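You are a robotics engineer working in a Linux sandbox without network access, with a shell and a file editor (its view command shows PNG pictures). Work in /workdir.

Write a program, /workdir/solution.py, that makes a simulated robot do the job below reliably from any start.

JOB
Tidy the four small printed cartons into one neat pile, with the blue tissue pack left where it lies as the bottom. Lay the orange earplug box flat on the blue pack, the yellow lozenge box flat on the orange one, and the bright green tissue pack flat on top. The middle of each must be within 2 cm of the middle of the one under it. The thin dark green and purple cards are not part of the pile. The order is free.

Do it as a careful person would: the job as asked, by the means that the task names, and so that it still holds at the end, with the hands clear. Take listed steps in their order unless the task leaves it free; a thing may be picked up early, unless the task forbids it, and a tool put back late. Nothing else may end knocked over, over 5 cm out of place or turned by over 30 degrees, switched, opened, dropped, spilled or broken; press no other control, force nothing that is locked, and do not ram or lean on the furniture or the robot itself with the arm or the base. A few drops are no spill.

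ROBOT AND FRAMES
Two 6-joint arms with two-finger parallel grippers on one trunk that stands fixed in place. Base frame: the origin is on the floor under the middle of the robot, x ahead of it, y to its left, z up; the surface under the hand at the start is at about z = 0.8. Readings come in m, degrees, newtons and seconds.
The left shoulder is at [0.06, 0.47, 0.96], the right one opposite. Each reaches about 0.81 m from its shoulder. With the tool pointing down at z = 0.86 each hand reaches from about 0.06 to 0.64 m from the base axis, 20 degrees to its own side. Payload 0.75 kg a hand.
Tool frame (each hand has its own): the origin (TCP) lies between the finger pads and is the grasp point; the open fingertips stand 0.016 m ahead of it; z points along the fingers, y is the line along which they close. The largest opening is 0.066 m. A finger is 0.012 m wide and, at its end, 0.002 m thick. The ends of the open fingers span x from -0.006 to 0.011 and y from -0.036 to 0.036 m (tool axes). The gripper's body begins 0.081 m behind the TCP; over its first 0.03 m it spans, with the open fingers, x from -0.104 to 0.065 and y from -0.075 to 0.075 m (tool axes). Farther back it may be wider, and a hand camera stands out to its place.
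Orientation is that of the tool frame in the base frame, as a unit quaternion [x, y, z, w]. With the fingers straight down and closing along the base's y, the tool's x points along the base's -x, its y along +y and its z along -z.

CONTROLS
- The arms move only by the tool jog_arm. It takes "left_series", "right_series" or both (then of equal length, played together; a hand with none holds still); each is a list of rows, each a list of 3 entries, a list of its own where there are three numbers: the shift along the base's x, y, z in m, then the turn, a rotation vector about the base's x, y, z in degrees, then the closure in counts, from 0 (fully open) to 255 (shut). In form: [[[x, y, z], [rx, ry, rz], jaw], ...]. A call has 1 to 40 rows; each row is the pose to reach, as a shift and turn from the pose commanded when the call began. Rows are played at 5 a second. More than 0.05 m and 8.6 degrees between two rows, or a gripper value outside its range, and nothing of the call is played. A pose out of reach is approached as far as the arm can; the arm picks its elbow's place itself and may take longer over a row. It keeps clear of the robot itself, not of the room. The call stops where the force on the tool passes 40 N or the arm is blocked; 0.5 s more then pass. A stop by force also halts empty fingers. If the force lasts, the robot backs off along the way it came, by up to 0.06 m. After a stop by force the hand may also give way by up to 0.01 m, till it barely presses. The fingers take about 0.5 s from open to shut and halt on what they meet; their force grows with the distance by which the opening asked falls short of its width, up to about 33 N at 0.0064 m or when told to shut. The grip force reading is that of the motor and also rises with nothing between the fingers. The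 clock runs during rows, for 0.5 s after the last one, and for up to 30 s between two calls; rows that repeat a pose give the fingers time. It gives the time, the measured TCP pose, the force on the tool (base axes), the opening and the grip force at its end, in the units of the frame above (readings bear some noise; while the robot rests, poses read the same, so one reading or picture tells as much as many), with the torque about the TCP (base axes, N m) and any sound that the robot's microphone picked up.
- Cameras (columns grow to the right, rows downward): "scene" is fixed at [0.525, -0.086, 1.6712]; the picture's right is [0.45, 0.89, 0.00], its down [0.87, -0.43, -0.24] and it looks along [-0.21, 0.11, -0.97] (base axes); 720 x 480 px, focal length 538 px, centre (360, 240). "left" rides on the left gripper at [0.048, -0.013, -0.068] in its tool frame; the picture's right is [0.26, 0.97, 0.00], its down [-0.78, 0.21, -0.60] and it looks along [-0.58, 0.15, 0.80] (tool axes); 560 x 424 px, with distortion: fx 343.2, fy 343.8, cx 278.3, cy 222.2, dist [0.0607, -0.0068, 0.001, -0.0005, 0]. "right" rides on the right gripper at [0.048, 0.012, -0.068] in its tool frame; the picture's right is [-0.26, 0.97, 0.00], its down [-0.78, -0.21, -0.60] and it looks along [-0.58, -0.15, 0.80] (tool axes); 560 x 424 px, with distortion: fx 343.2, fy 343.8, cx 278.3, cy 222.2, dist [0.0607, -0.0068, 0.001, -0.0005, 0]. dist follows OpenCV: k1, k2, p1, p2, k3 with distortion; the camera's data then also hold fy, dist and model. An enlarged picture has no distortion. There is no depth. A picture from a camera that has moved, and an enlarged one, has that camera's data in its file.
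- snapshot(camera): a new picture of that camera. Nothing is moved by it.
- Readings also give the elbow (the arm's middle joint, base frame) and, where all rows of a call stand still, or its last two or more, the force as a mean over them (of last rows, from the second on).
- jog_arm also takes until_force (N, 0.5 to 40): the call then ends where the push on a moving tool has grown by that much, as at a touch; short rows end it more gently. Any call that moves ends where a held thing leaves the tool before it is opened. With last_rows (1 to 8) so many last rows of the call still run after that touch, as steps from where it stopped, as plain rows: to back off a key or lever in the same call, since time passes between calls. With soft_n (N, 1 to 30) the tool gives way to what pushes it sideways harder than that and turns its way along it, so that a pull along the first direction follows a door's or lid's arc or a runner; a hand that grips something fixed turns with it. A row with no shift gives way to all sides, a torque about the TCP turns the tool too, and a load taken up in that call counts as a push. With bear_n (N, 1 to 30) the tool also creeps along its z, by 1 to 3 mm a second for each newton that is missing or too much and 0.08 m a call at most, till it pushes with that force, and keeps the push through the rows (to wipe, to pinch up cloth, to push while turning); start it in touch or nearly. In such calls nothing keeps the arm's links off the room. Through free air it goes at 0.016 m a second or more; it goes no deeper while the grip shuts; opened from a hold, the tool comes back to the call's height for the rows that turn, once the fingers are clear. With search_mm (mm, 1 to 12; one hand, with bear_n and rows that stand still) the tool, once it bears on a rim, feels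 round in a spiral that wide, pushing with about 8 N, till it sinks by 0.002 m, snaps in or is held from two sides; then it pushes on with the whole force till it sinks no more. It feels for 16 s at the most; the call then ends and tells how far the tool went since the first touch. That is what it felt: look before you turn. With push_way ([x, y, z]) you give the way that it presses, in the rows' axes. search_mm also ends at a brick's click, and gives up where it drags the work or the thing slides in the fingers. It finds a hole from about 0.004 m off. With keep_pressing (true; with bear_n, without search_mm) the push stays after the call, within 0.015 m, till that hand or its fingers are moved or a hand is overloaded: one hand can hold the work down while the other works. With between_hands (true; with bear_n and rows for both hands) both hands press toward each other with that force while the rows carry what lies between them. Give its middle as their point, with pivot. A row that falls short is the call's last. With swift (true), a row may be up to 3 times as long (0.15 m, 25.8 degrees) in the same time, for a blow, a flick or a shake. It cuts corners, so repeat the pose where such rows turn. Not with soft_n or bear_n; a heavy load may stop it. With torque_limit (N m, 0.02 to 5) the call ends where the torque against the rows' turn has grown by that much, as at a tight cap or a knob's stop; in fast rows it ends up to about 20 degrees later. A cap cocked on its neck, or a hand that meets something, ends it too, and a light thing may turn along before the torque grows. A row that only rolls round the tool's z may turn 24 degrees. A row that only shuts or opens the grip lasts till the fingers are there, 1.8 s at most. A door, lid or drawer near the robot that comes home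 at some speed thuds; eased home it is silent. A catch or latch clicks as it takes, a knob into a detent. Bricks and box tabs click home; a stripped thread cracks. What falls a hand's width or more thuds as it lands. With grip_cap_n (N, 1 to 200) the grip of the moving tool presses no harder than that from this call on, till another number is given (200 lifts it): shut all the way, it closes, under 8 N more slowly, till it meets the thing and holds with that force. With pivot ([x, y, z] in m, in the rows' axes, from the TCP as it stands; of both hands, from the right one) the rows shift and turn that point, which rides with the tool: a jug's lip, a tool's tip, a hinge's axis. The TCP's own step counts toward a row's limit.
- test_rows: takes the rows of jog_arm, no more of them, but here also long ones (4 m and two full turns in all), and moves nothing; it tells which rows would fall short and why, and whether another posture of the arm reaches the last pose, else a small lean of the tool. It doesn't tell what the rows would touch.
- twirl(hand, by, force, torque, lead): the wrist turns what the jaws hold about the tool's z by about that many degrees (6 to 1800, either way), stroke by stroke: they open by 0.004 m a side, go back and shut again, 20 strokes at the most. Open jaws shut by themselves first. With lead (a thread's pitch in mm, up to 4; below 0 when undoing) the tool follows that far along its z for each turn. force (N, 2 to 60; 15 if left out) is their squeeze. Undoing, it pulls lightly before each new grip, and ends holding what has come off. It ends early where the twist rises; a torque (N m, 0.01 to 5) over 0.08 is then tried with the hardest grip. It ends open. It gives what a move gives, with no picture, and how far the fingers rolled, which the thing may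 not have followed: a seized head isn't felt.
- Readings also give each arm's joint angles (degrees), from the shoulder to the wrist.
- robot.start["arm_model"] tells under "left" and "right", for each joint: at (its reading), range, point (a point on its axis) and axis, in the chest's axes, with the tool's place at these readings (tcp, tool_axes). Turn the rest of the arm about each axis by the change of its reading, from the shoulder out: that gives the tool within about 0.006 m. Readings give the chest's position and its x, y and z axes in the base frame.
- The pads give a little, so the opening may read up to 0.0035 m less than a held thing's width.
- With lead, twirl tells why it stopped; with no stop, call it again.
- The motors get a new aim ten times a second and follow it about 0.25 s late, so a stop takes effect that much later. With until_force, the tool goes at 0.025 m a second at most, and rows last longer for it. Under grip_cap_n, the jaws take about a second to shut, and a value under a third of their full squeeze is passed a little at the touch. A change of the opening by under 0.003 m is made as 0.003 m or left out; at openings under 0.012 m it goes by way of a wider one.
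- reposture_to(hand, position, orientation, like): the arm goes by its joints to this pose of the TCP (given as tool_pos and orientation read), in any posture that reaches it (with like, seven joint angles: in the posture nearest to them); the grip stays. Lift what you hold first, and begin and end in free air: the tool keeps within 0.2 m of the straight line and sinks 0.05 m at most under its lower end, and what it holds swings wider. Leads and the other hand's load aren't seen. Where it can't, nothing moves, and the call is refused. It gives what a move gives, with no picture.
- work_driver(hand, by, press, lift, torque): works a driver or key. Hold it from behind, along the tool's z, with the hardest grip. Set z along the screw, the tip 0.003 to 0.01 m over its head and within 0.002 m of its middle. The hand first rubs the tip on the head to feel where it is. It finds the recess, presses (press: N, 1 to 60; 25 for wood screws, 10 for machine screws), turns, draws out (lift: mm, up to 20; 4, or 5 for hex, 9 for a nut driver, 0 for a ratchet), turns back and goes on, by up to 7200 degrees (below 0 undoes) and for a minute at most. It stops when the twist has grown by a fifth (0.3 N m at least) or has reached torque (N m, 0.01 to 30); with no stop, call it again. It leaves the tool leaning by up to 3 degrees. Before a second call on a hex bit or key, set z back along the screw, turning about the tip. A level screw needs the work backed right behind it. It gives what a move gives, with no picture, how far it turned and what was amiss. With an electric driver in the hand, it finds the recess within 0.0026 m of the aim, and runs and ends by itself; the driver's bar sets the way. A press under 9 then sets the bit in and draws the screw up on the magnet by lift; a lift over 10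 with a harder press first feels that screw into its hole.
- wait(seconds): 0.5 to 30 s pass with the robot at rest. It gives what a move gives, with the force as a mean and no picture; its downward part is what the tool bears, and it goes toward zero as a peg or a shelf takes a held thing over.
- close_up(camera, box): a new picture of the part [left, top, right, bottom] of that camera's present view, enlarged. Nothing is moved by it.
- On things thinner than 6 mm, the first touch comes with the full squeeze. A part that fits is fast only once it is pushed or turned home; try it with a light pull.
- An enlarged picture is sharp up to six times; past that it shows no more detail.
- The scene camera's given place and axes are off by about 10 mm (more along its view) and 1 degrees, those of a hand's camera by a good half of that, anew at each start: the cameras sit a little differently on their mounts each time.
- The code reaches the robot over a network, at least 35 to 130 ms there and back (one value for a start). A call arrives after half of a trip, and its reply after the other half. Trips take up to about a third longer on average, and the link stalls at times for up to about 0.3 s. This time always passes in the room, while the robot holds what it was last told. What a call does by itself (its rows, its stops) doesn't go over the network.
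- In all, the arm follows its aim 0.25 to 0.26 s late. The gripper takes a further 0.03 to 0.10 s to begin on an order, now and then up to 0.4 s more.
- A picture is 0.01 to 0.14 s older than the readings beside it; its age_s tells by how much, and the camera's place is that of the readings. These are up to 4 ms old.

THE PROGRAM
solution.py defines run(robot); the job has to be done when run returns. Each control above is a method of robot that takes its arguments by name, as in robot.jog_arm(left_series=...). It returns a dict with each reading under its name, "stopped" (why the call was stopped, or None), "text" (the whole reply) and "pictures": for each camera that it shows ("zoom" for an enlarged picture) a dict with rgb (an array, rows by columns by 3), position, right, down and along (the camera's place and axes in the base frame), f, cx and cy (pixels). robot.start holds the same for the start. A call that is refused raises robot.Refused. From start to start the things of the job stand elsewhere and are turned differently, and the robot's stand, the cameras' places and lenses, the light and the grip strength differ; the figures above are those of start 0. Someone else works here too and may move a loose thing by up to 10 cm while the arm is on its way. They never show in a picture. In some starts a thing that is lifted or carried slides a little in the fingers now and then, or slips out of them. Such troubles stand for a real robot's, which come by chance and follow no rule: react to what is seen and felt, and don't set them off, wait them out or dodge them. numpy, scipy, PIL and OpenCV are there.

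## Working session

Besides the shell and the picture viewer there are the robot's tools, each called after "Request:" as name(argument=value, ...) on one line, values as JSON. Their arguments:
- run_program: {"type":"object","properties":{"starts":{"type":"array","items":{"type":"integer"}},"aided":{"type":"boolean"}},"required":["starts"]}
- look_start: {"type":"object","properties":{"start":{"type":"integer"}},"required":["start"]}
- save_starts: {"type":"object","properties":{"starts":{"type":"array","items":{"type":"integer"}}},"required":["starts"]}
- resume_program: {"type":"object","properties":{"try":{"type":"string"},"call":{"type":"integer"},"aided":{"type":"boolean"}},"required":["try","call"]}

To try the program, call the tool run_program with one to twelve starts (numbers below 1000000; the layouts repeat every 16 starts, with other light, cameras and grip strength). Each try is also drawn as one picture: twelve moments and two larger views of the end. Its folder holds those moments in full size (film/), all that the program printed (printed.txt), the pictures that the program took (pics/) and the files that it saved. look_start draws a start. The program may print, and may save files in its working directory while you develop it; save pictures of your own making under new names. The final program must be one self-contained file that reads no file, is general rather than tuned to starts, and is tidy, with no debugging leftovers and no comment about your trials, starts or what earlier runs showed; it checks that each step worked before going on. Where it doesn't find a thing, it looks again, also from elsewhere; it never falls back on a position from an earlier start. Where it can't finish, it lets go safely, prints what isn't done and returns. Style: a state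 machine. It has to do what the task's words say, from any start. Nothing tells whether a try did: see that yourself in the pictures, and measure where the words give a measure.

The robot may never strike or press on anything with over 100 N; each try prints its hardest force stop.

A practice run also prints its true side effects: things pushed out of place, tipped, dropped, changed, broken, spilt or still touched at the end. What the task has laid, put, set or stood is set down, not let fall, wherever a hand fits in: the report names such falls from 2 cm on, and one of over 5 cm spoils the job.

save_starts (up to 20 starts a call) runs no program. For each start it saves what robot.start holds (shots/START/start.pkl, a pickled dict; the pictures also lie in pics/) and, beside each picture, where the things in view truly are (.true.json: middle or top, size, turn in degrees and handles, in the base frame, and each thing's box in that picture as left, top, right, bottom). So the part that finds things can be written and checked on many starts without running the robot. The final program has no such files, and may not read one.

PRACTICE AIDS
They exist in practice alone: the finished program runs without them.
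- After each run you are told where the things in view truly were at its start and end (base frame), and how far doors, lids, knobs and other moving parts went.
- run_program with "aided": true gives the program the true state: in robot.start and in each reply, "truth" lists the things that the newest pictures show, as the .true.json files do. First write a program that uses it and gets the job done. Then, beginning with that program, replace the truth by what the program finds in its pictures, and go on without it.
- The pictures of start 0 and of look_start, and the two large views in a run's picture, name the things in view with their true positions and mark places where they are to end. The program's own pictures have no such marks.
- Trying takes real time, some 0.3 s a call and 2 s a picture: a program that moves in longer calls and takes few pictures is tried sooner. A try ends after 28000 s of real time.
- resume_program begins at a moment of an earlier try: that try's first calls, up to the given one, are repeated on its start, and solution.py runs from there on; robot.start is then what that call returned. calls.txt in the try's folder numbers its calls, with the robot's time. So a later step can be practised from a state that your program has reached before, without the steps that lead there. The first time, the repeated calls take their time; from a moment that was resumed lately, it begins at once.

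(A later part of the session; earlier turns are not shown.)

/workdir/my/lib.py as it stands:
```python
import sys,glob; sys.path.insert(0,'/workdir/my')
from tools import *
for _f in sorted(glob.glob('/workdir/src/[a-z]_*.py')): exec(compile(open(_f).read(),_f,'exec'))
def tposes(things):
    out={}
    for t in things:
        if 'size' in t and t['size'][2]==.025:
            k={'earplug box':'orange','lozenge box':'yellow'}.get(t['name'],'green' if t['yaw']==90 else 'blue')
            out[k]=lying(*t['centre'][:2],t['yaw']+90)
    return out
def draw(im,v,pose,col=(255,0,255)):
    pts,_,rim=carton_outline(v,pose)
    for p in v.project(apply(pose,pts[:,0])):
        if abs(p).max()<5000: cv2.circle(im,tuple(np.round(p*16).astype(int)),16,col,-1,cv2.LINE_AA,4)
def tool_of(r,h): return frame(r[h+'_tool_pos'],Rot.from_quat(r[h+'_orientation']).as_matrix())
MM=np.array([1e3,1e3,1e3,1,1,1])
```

```bash
cd /workdir/my; python an.py 009_start6 12 32 near,survey,state,look; echo; python an.py 009_start0 0 125
```

```text
 14 sight_  look r ms 0.84 (0.390 -0.010 0.884 h-62 t10.1)
 14 sight_  near d [0.0 14.9 -7.0 -7.0 -6.1 -1.4] sup 1.05 seen 1.00 fill 0.74 cov 1.00
 16 sight_  look r ms 0.84 (0.384 0.012 0.867 h-63 t2.5)
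 16 sight_  near d [1.4 -5.0 1.1 2.8 1.6 -0.0] sup 1.03 seen 0.73 fill 0.68 cov 1.00
 19 approa  look r ms 0.84 (0.399 -0.149 0.885 h-1 t10.5)
 19 approa  near d [5.6 8.4 -6.6 -0.3 -0.5 0.1] sup 0.63 seen 0.73 fill -0.44 cov 1.00
 25 survey  b(0.388 -0.006 0.813 h118 t0.0) o(0.393 -0.149 0.813 h179 t0.0) y(0.462 0.115 0.813 h-1 t0.0) g(0.260 -0.106 0.813 h180 t0.0)
 25 plan    corr [-0.003 -0.004  0.   ] ('orange', 'blue', 'right', 'p10', 'c0.0')
 28 sight_  look r ms 0.84 (0.390 -0.010 0.882 h-62 t9.7)
 28 sight_  near d [-0.5 14.8 -7.4 -7.5 -6.0 -1.2] sup 1.04 seen 1.00 fill 0.73 cov 1.00
 30 sight_  look r ms 0.84 (0.384 0.013 0.868 h-63 t2.2)
 30 sight_  near d [1.7 -4.8 1.4 3.0 1.4 -0.0] sup 1.02 seen 0.73 fill 0.68 cov 1.00

  1 start   move l 6 err [-0.2 0.3 2.8 -0.2 -0.5 0.1] z 1.0381 F [  4.3 -11.4   2.7]
  2 start   move l 18 err [-0.9 1.2 6.5 1.2 1.3 0.0] z 0.9565 F [ -1.6 -11.8   2.8]
  3 start   move r 8 err [-0.7 0.1 2.7 -0.1 -0.3 0.1] z 1.0027 F [ 7.6 13.   0.8]
  4 start   move r 18 err [-0.8 -0.2 5.7 -0.5 1.4 -0.3] z 0.9557 F [-1.6 11.8  2.6]
  5 survey  b(0.485 0.048 0.813 h20 t0.0) o(0.596 -0.050 0.813 h179 t0.0) y(0.440 0.132 0.813 h179 t0.0) g(0.406 -0.056 0.813 h-1 t0.0)
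  6 align   move l 16 err [-1.3 2.7 -9.9 0.9 2.5 -0.2] z 0.9003 F [-14.9  12.   -2.8]
  7 align   move l 2 err [0.3 1.1 -0.8 0.0 0.2 -0.1] z 0.9032 F [-19.7  15.1  -3.1]
  8 align   look l ms 0.69 (0.449 0.133 0.903 h-1 t10.2)
  8 align   near d [-15.2 -20.1 -10.7 -1.9 -0.2 -0.7] sup 0.85 seen 0.91 fill 0.14 cov 1.00
  8 align   corr [-0.016 -0.017  0.   ] None
  9 park    move l 16 err [2.8 1.9 7.4 0.0 -0.8 -0.3] z 0.9519 F [  1.8 -12.8   0.2]
 10 park    move l 2 err [0.1 0.0 0.7 -0.3 -0.1 0.3] z 0.9507 F [ 0.8 -4.9 -6.5]
 11 survey  b(0.470 0.032 0.813 h20 t0.0) o(0.580 -0.067 0.813 h179 t0.0) y(0.424 0.116 0.813 h179 t0.0) g(0.391 -0.073 0.813 h179 t0.0)
 11 plan    corr [-0.016 -0.017  0.   ] ('orange', 'blue', 'right', 'p35', 'c0.3')
 12 sight_  move r 18 err [-0.8 -4.5 -14.3 -1.5 -0.5 -0.0] z 0.8716 F [-10.6 -16.6   1.1]
 13 sight_  move r 2 err [0.8 0.4 -0.2 -0.0 0.2 0.2] z 0.8774 F [-12.  -19.5   0.8]
 14 sight_  look r ms 0.82 (0.443 0.022 0.877 h-160 t34.8)
 14 sight_  near d [5.6 -12.6 -9.4 -1.2 2.0 -0.3] sup 0.90 seen 0.62 fill 0.45 cov 1.00
 15 sight_  move r 1 err [-0.6 -1.0 0.8 -0.1 -0.5 -0.3] z 0.8618 F [-12.4 -18.    1.6]
 16 sight_  look r ms 0.84 (0.454 0.011 0.862 h-160 t33.1)
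 16 sight_  near d [0.0 0.6 -0.0 -0.3 -0.2 -0.1] sup 0.88 seen 0.64 fill 0.45 cov 1.00
 17 approa  move r 4 err [-0.3 1.6 -0.6 -0.1 0.2 0.3] z 0.8770 F [-17.1 -21.7  -0.5]
 18 approa  move r 2 err [0.7 0.1 -0.1 -0.1 -0.2 -0.1] z 0.8775 F [-19.7 -21.5  -1.3]
 19 approa  look r ms 0.87 (0.552 -0.066 0.877 h179 t35.2)
 19 approa  near d [1.0 -8.5 -9.0 -0.2 2.2 -0.0] sup 0.82 seen 0.66 fill 0.56 cov 1.00
 20 approa  move r 3 err [-0.2 0.9 0.7 0.4 0.0 0.3] z 0.8543 F [-4.8 -3.5  4.2]
 21 approa  look r ms 0.87 (0.556 -0.074 0.854 h179 t32.8)
 21 approa  near d [1.5 0.5 -0.3 -0.1 -0.3 0.1] sup 0.84 seen 0.77 fill 0.61 cov 1.00
 22 approa  move r 2 err [0.5 -0.4 -0.2 -0.1 -0.0 -0.1] z 0.8362 F [-18.3 -17.    2.7]
 23 approa  look r ms 0.87 (0.569 -0.075 0.836 h179 t33.1)
 23 approa  near d [1.2 0.3 1.0 -0.4 -0.0 -0.1] sup 0.71 seen 0.80 fill 0.68 cov 0.90
 24 approa  move r 4 err [-1.4 0.2 -0.6 -0.0 0.1 -0.4] z 0.8159 F [-23.7 -23.6   3.1]
 26 grasp   move r 3 err [-0.3 -0.7 -5.1 -0.3 0.2 -0.1] z 0.8312 F [-2.2 -4.5 -8.3]
 27 grasp   look r ms 0.87 (0.582 -0.074 0.831 h179 t32.8)
 27 grasp   near d [-2.1 -0.6 0.6 -0.1 0.1 -0.2] sup 0.60 seen 0.64 fill 0.23 cov 1.00
 28 carry   move r 11 err [1.3 1.3 1.6 0.7 0.6 0.2] z 0.8862 F [17.  24.7 -3.3]
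 29 carry   move r 2 err [0.0 -2.0 4.3 -0.3 -0.2 -0.0] z 0.8639 F [4.8 5.6 6.2]
 30 carry   look r ms 0.87 (0.474 0.018 0.864 h-160 t33.0)
 30 carry   near d [0.2 0.0 0.3 0.3 0.5 -0.2] sup 0.48 seen 0.66 fill 0.09 cov 1.00
 31 set_do  move r 2 err [-0.7 -0.2 -0.5 0.1 -0.1 -0.0] z 0.8501 F [0.  1.  3.4]
 32 set_do  look r ms 0.87 (0.473 0.020 0.850 h-160 t33.0)
 32 set_do  near d [0.0 0.1 -0.0 0.1 0.0 -0.1] sup 0.55 seen 0.66 fill 0.14 cov 1.00
 33 set_do  move r 1 err [-1.5 1.0 -0.4 0.1 0.1 0.3] z 0.8477 F [-13.6 -17.8   2.8]
 34 set_do  move r 1 err [1.7 -0.2 0.5 0.1 -0.1 -0.1] z 0.8462 F [-15.6 -23.6   1.1]
 35 set_do  move r 1 err [1.3 -0.5 0.0 0.1 0.1 -0.2] z 0.8442 F [-5.5 -8.2  2.9]
 36 set_do  move r 1 err [-0.4 -0.5 -0.7 -0.3 -0.1 -0.1] z 0.8415 F [6.9 9.5 6.2]
 37 set_do  move r 1 err [-0.3 0.9 1.0 0.1 -0.4 0.4] z 0.8405 F [ 7.7 10.9  7.5]
 38 set_do  move r 1 err [-0.7 0.4 2.2 0.1 0.1 0.1] z 0.8407 F [-13.4 -19.8   2.2]
 39 set_do  move r 1 err [0.6 0.8 1.9 0.2 -0.1 -0.3] z 0.8406 F [-16.  -22.1   4.7]
 40 set_do  move r 1 err [1.0 1.1 1.0 0.3 -0.1 0.1] z 0.8396 F [ 7.3 14.4  7.2]
 42 releas  move r 6 err [-0.4 -2.2 -5.5 -0.9 0.2 -0.0] z 0.8765 F [15.4 23.2 -5. ]
 43 releas  move r 1 err [-0.5 -1.0 -1.9 -0.1 0.2 -0.3] z 0.8866 F [-0.7 -3.9 -9.4]
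 44 releas  look r ms 0.87 (0.448 0.009 0.887 h-160 t32.2)
 44 releas  near d [-3.0 -0.8 0.1 0.6 0.1 -0.0] sup 0.81 seen 0.73 fill 0.62 cov 1.00
 45 park    move r 18 err [2.5 4.0 28.9 1.1 2.3 -0.9] z 0.9722 F [-0.8 10.5  0. ]
 46 park    move r 2 err [0.2 2.0 2.4 0.3 0.2 -0.2] z 0.9524 F [-1.7 10.7  1.9]
 48 survey  b(0.470 0.032 0.813 h20 t0.0) o(0.469 0.032 0.838 h20 t0.0) y(0.424 0.116 0.813 h179 t0.0) g(0.391 -0.073 0.813 h-1 t0.0)
 48 plan    corr [-0.016 -0.017  0.   ] ('yellow', 'orange', 'left', 'p30', 'c0.3')
 49 sight_  move l 21 err [-3.5 0.2 -12.3 2.3 -0.0 -0.1] z 0.8968 F [-10.3  17.6  -0.4]
 50 sight_  move l 2 err [0.2 0.7 -2.9 0.0 -0.0 0.0] z 0.9021 F [-14.4  23.4  -2.8]
 51 sight_  look l ms 0.75 (0.447 0.024 0.902 h-160 t30.0)
 51 sight_  near d [-16.3 -12.3 -0.5 -0.0 0.3 -0.8] sup 0.79 seen 0.55 fill 0.63 cov 1.00
 52 sight_  move l 1 err [1.6 0.3 1.4 0.1 -0.4 0.3] z 0.8973 F [-11.3  22.2  -1.1]
 53 sight_  move l 1 err [-0.3 -1.0 -0.5 0.1 0.3 -0.2] z 0.8954 F [ 13.6 -22.3   1.2]
 54 sight_  look l ms 0.75 (0.435 0.012 0.895 h-161 t29.4)
 54 sight_  near d [1.3 0.1 -0.2 -0.1 0.1 -0.1] sup 0.71 seen 0.70 fill 0.55 cov 1.00
 55 approa  move l 3 err [-0.2 -0.2 5.2 -0.8 0.2 0.2] z 0.8929 F [  9.5 -17.9  -2.3]
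 56 approa  move l 2 err [-0.1 -0.3 5.5 -0.5 0.2 -0.4] z 0.8855 F [  6.7 -12.8  -3.1]
 57 approa  move l 1 err [1.1 1.7 3.8 -0.5 -0.2 -0.1] z 0.8838 F [ 2.9 -3.3  5.3]
 58 approa  look l ms 0.75 (0.400 0.118 0.884 h179 t30.2)
 58 approa  near d [-1.5 -11.2 -0.6 0.1 -1.0 -1.6] sup 0.90 seen 0.59 fill 0.72 cov 1.00
 59 approa  move l 3 err [-0.8 0.6 -3.9 0.3 0.3 0.4] z 0.8587 F [-7.4 11.   3.1]
 60 approa  move l 1 err [0.1 -1.1 -3.2 0.2 0.0 -0.2] z 0.8594 F [ 2.7 -4.6 -4.7]
 61 approa  move l 1 err [-0.7 0.1 1.9 0.2 -0.1 -0.2] z 0.8645 F [  8.3 -13.3  -5.2]
 62 approa  look l ms 0.75 (0.399 0.106 0.865 h177 t31.1)
 62 approa  near d [-1.4 -0.2 -0.2 -0.2 -1.0 -0.1] sup 0.93 seen 0.70 fill 0.70 cov 1.00
 63 approa  move l 2 err [-1.1 -0.8 0.9 -0.4 0.0 0.0] z 0.8459 F [ 1.1 -3.1  6.7]
 64 approa  look l ms 0.75 (0.406 0.104 0.846 h178 t32.1)
 64 approa  near d [-0.8 -0.5 -0.5 -0.1 -0.4 -0.2] sup 0.89 seen 0.75 fill 0.59 cov 1.00
 65 approa  move l 4 err [-0.1 0.7 -0.3 -0.2 0.2 0.3] z 0.8230 F [-9.8 11.7  4.6]
 67 grasp   move l 3 err [-0.5 2.6 -1.0 0.7 0.1 -0.0] z 0.8425 F [-0.9  1.7 -9. ]
 68 grasp   look l ms 0.75 (0.421 0.106 0.843 h178 t32.4)
 68 grasp   near d [2.6 0.7 -0.6 -0.2 0.1 0.5] sup 0.72 seen 0.46 fill 0.53 cov 1.00
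 69 carry   move l 7 err [-0.3 -3.7 -3.3 0.6 -0.8 -0.2] z 0.8913 F [-10.4  18.3  -0.5]
 70 carry   move l 2 err [0.4 -0.1 -1.5 0.3 -0.0 -0.0] z 0.8931 F [-15.5  25.1  -2. ]
 71 carry   look l ms 0.75 (0.458 0.020 0.893 h-160 t29.8)
 71 carry   near d [0.4 0.1 0.1 -0.1 0.6 -0.0] sup 0.52 seen 0.48 fill 0.60 cov 1.00
 72 set_do  move l 1 err [0.2 -0.5 -1.6 -0.4 0.2 0.2] z 0.8843 F [ 14.9 -22.6   0.4]
 73 set_do  look l ms 0.75 (0.458 0.019 0.884 h-160 t29.9)
 73 set_do  near d [-0.2 -0.1 -0.0 -0.0 -0.3 0.1] sup 0.57 seen 0.46 fill 0.59 cov 1.00
 74 set_do  move l 1 err [-0.1 0.5 -2.7 0.2 -0.0 -0.0] z 0.8796 F [ 16.9 -26.5  -0.8]
 75 set_do  move l 1 err [-0.1 0.5 2.2 0.1 -0.0 -0.1] z 0.8798 F [ 4.1 -6.8 -1. ]
 76 set_do  move l 1 err [-0.0 -0.3 1.3 -0.1 -0.1 0.1] z 0.8791 F [ 4.1 -4.8  5.9]
 77 set_do  move l 1 err [-0.3 -0.3 -0.7 -0.2 0.0 -0.0] z 0.8764 F [ 3.5 -5.6  6. ]
 78 set_do  move l 1 err [0.1 -0.6 1.6 -0.1 -0.1 -0.2] z 0.8760 F [-15.6  24.2  -0.1]
 79 set_do  move l 1 err [-0.1 -0.1 0.3 -0.0 0.1 -0.3] z 0.8743 F [ 1.1 -3.8  5.6]
 80 set_do  move l 1 err [0.4 -0.0 1.6 0.1 -0.0 -0.1] z 0.8739 F [-14.5  21.6   2. ]
 81 set_do  move l 1 err [0.4 0.2 0.9 0.2 -0.4 0.1] z 0.8728 F [ 0.1 -2.4  5.2]
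 83 releas  move l 5 err [1.3 1.9 1.3 -0.0 0.1 0.5] z 0.9155 F [-0.9  2.2 -8.3]
 84 releas  move l 1 err [-0.3 -2.1 3.6 -0.3 -0.2 0.0] z 0.9311 F [-2.4  6.2 -8.2]
 85 releas  look l ms 0.82 (0.435 0.012 0.931 h-159 t30.0)
 85 releas  near d [3.0 0.1 2.7 -0.3 -1.8 0.4] sup 0.88 seen 0.66 fill 0.76 cov 1.00
 86 park    move l 21 err [3.4 3.0 21.6 1.2 2.8 1.6] z 0.9699 F [  0.7 -11.9   1.5]
 87 park    move l 2 err [-0.3 -0.8 0.8 0.0 0.2 0.0] z 0.9508 F [-1.7 -8.3 -1. ]
 90 survey  b(0.457 0.026 0.813 h21 t0.0) o(0.457 0.026 0.838 h20 t0.0) y(0.457 0.026 0.863 h20 t0.0) g(0.391 -0.072 0.813 h179 t0.0)
 90 plan    corr [-0.016 -0.017  0.   ] ('green', 'yellow', 'right', 'p30', 'c0.2')
 91 sight_  move r 18 err [-0.4 -4.6 -14.2 -1.2 0.2 0.0] z 0.9181 F [-11.9 -18.7  -2.9]
 92 sight_  move r 2 err [0.9 0.3 -1.7 -0.2 0.3 0.1] z 0.9283 F [-15.  -23.9  -3.1]
 93 sight_  look r ms 0.87 (0.434 0.018 0.928 h-159 t29.7)
 93 sight_  near d [3.4 -10.3 -9.0 -0.7 2.5 -0.0] sup 0.89 seen 0.66 fill 0.74 cov 1.00
 94 sight_  move r 1 err [0.3 2.0 4.1 0.6 -0.5 -0.1] z 0.9173 F [ -7.4 -10.2   1. ]
 95 sight_  move r 1 err [-0.7 0.1 -1.1 -0.3 0.1 -0.0] z 0.9121 F [-1.   1.4  3. ]
 96 sight_  look r ms 0.87 (0.443 0.009 0.912 h-160 t27.2)
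 96 sight_  near d [0.2 0.7 0.8 0.2 -0.1 0.2] sup 0.88 seen 0.71 fill 0.74 cov 1.00
 97 approa  move r 5 err [0.8 -0.9 1.9 -0.2 -0.1 0.1] z 0.9140 F [10.8 17.5 -3.7]
 98 approa  move r 2 err [-1.4 -2.1 1.3 0.2 0.2 -0.0] z 0.8813 F [1.5 4.3 6.5]
 99 approa  look r ms 0.87 (0.365 -0.074 0.881 h179 t29.8)
 99 approa  near d [4.8 -13.7 -7.7 -1.2 1.7 -0.5] sup 0.91 seen 0.71 fill -0.10 cov 1.00
100 approa  move r 3 err [-1.2 -0.2 -1.0 0.2 0.1 -0.2] z 0.8555 F [0.  1.8 6.3]
101 approa  look r ms 0.87 (0.374 -0.085 0.856 h179 t28.3)
101 approa  near d [1.5 0.8 -0.1 -0.0 -0.2 -0.2] sup 0.89 seen 0.75 fill -0.13 cov 1.00
101 approa  near d [-7.1 -2.9 -0.2 -0.1 -0.2 -0.2] sup 0.89 seen 0.75 fill -0.13 cov 1.00
103 recove  move r 5 err [0.2 -1.8 -2.2 -0.7 0.1 0.1] z 0.8968 F [ 0.1 -2.7 -9.5]
104 recove  move r 1 err [1.3 3.4 3.1 0.5 -0.1 -0.1] z 0.9119 F [  0.1  -1.3 -10.7]
105 park    move r 18 err [3.4 0.2 14.8 -0.3 2.5 -1.2] z 0.9608 F [-0.7 13.7 -0.7]
106 park    move r 2 err [-1.0 0.5 3.9 0.5 0.3 -0.0] z 0.9539 F [ 3.5 -7.5 -3.7]
109 survey  b(0.457 0.026 0.813 h21 t0.0) o(0.457 0.026 0.838 h20 t0.0) y(0.457 0.026 0.863 h20 t0.0) g(0.391 -0.073 0.813 h-1 t0.0)
109 plan    corr [-0.016 -0.017  0.   ] ('green', 'yellow', 'right', 'p30', 'c0.2')
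110 sight_  move r 18 err [-0.8 -1.5 -13.3 -1.5 0.7 0.3] z 0.9192 F [-11.8 -18.9  -1.7]
111 sight_  move r 2 err [-0.8 1.4 -1.8 0.0 -0.2 -0.1] z 0.9282 F [-14.1 -23.3  -2.6]
112 sight_  look r ms 0.87 (0.433 0.019 0.928 h-160 t30.2)
112 sight_  near d [3.5 -10.1 -9.4 -0.5 2.4 0.0] sup 0.90 seen 0.70 fill 0.73 cov 1.00
113 sight_  move r 1 err [0.1 0.5 1.7 0.1 -0.3 0.0] z 0.9144 F [-13.8 -19.6  -1.9]
114 sight_  look r ms 0.87 (0.444 0.010 0.914 h-160 t27.9)
114 sight_  near d [0.4 0.6 0.8 0.1 -0.1 0.1] sup 0.88 seen 0.70 fill 0.74 cov 1.00
115 approa  move r 5 err [-0.1 -3.0 1.6 -0.1 0.0 0.0] z 0.9134 F [12.  19.8 -1.4]
116 approa  move r 2 err [-0.3 -0.2 7.0 0.5 -0.9 -0.1] z 0.8870 F [2.  4.  5.9]
117 approa  move r 1 err [-1.5 -1.4 -6.1 -0.8 0.5 0.2] z 0.8739 F [ -9.2 -14.7   2.2]
118 approa  move r 1 err [2.3 0.9 -2.5 -0.0 -0.2 -0.3] z 0.8775 F [-2.3 -4.5 -6.2]
119 approa  look r ms 0.87 (0.368 -0.071 0.877 h179 t30.2)
119 approa  near d [5.2 -13.5 -8.0 -1.2 1.6 -0.7] sup 0.90 seen 0.71 fill -0.12 cov 1.00
119 approa  near d [1.7 -4.6 -8.0 -1.3 1.6 -0.7] sup 0.90 seen 0.71 fill -0.12 cov 1.00
121 recove  move r 6 err [-0.3 1.4 2.9 -0.2 -0.1 0.2] z 0.9242 F [-0.3 -1.9 -9.5]
122 recove  move r 1 err [0.2 0.0 -0.4 -0.0 0.0 0.1] z 0.9358 F [ -0.3  -1.9 -10.7]
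123 park    move r 18 err [2.6 0.2 16.9 -0.8 2.7 -1.4] z 0.9669 F [ 0.4 14.1  2.1]
124 park    move r 2 err [1.4 0.8 3.0 0.5 -0.1 -0.2] z 0.9530 F [1.4 2.  4.2]
```

```bash
cd /workdir/my; python an.py 009_start0 pic 51 54 68 73 85 88 89 101 8; cp a.png b.png; python an.py 009_start6 pic 14 16 19
```

```text
(no output)
```

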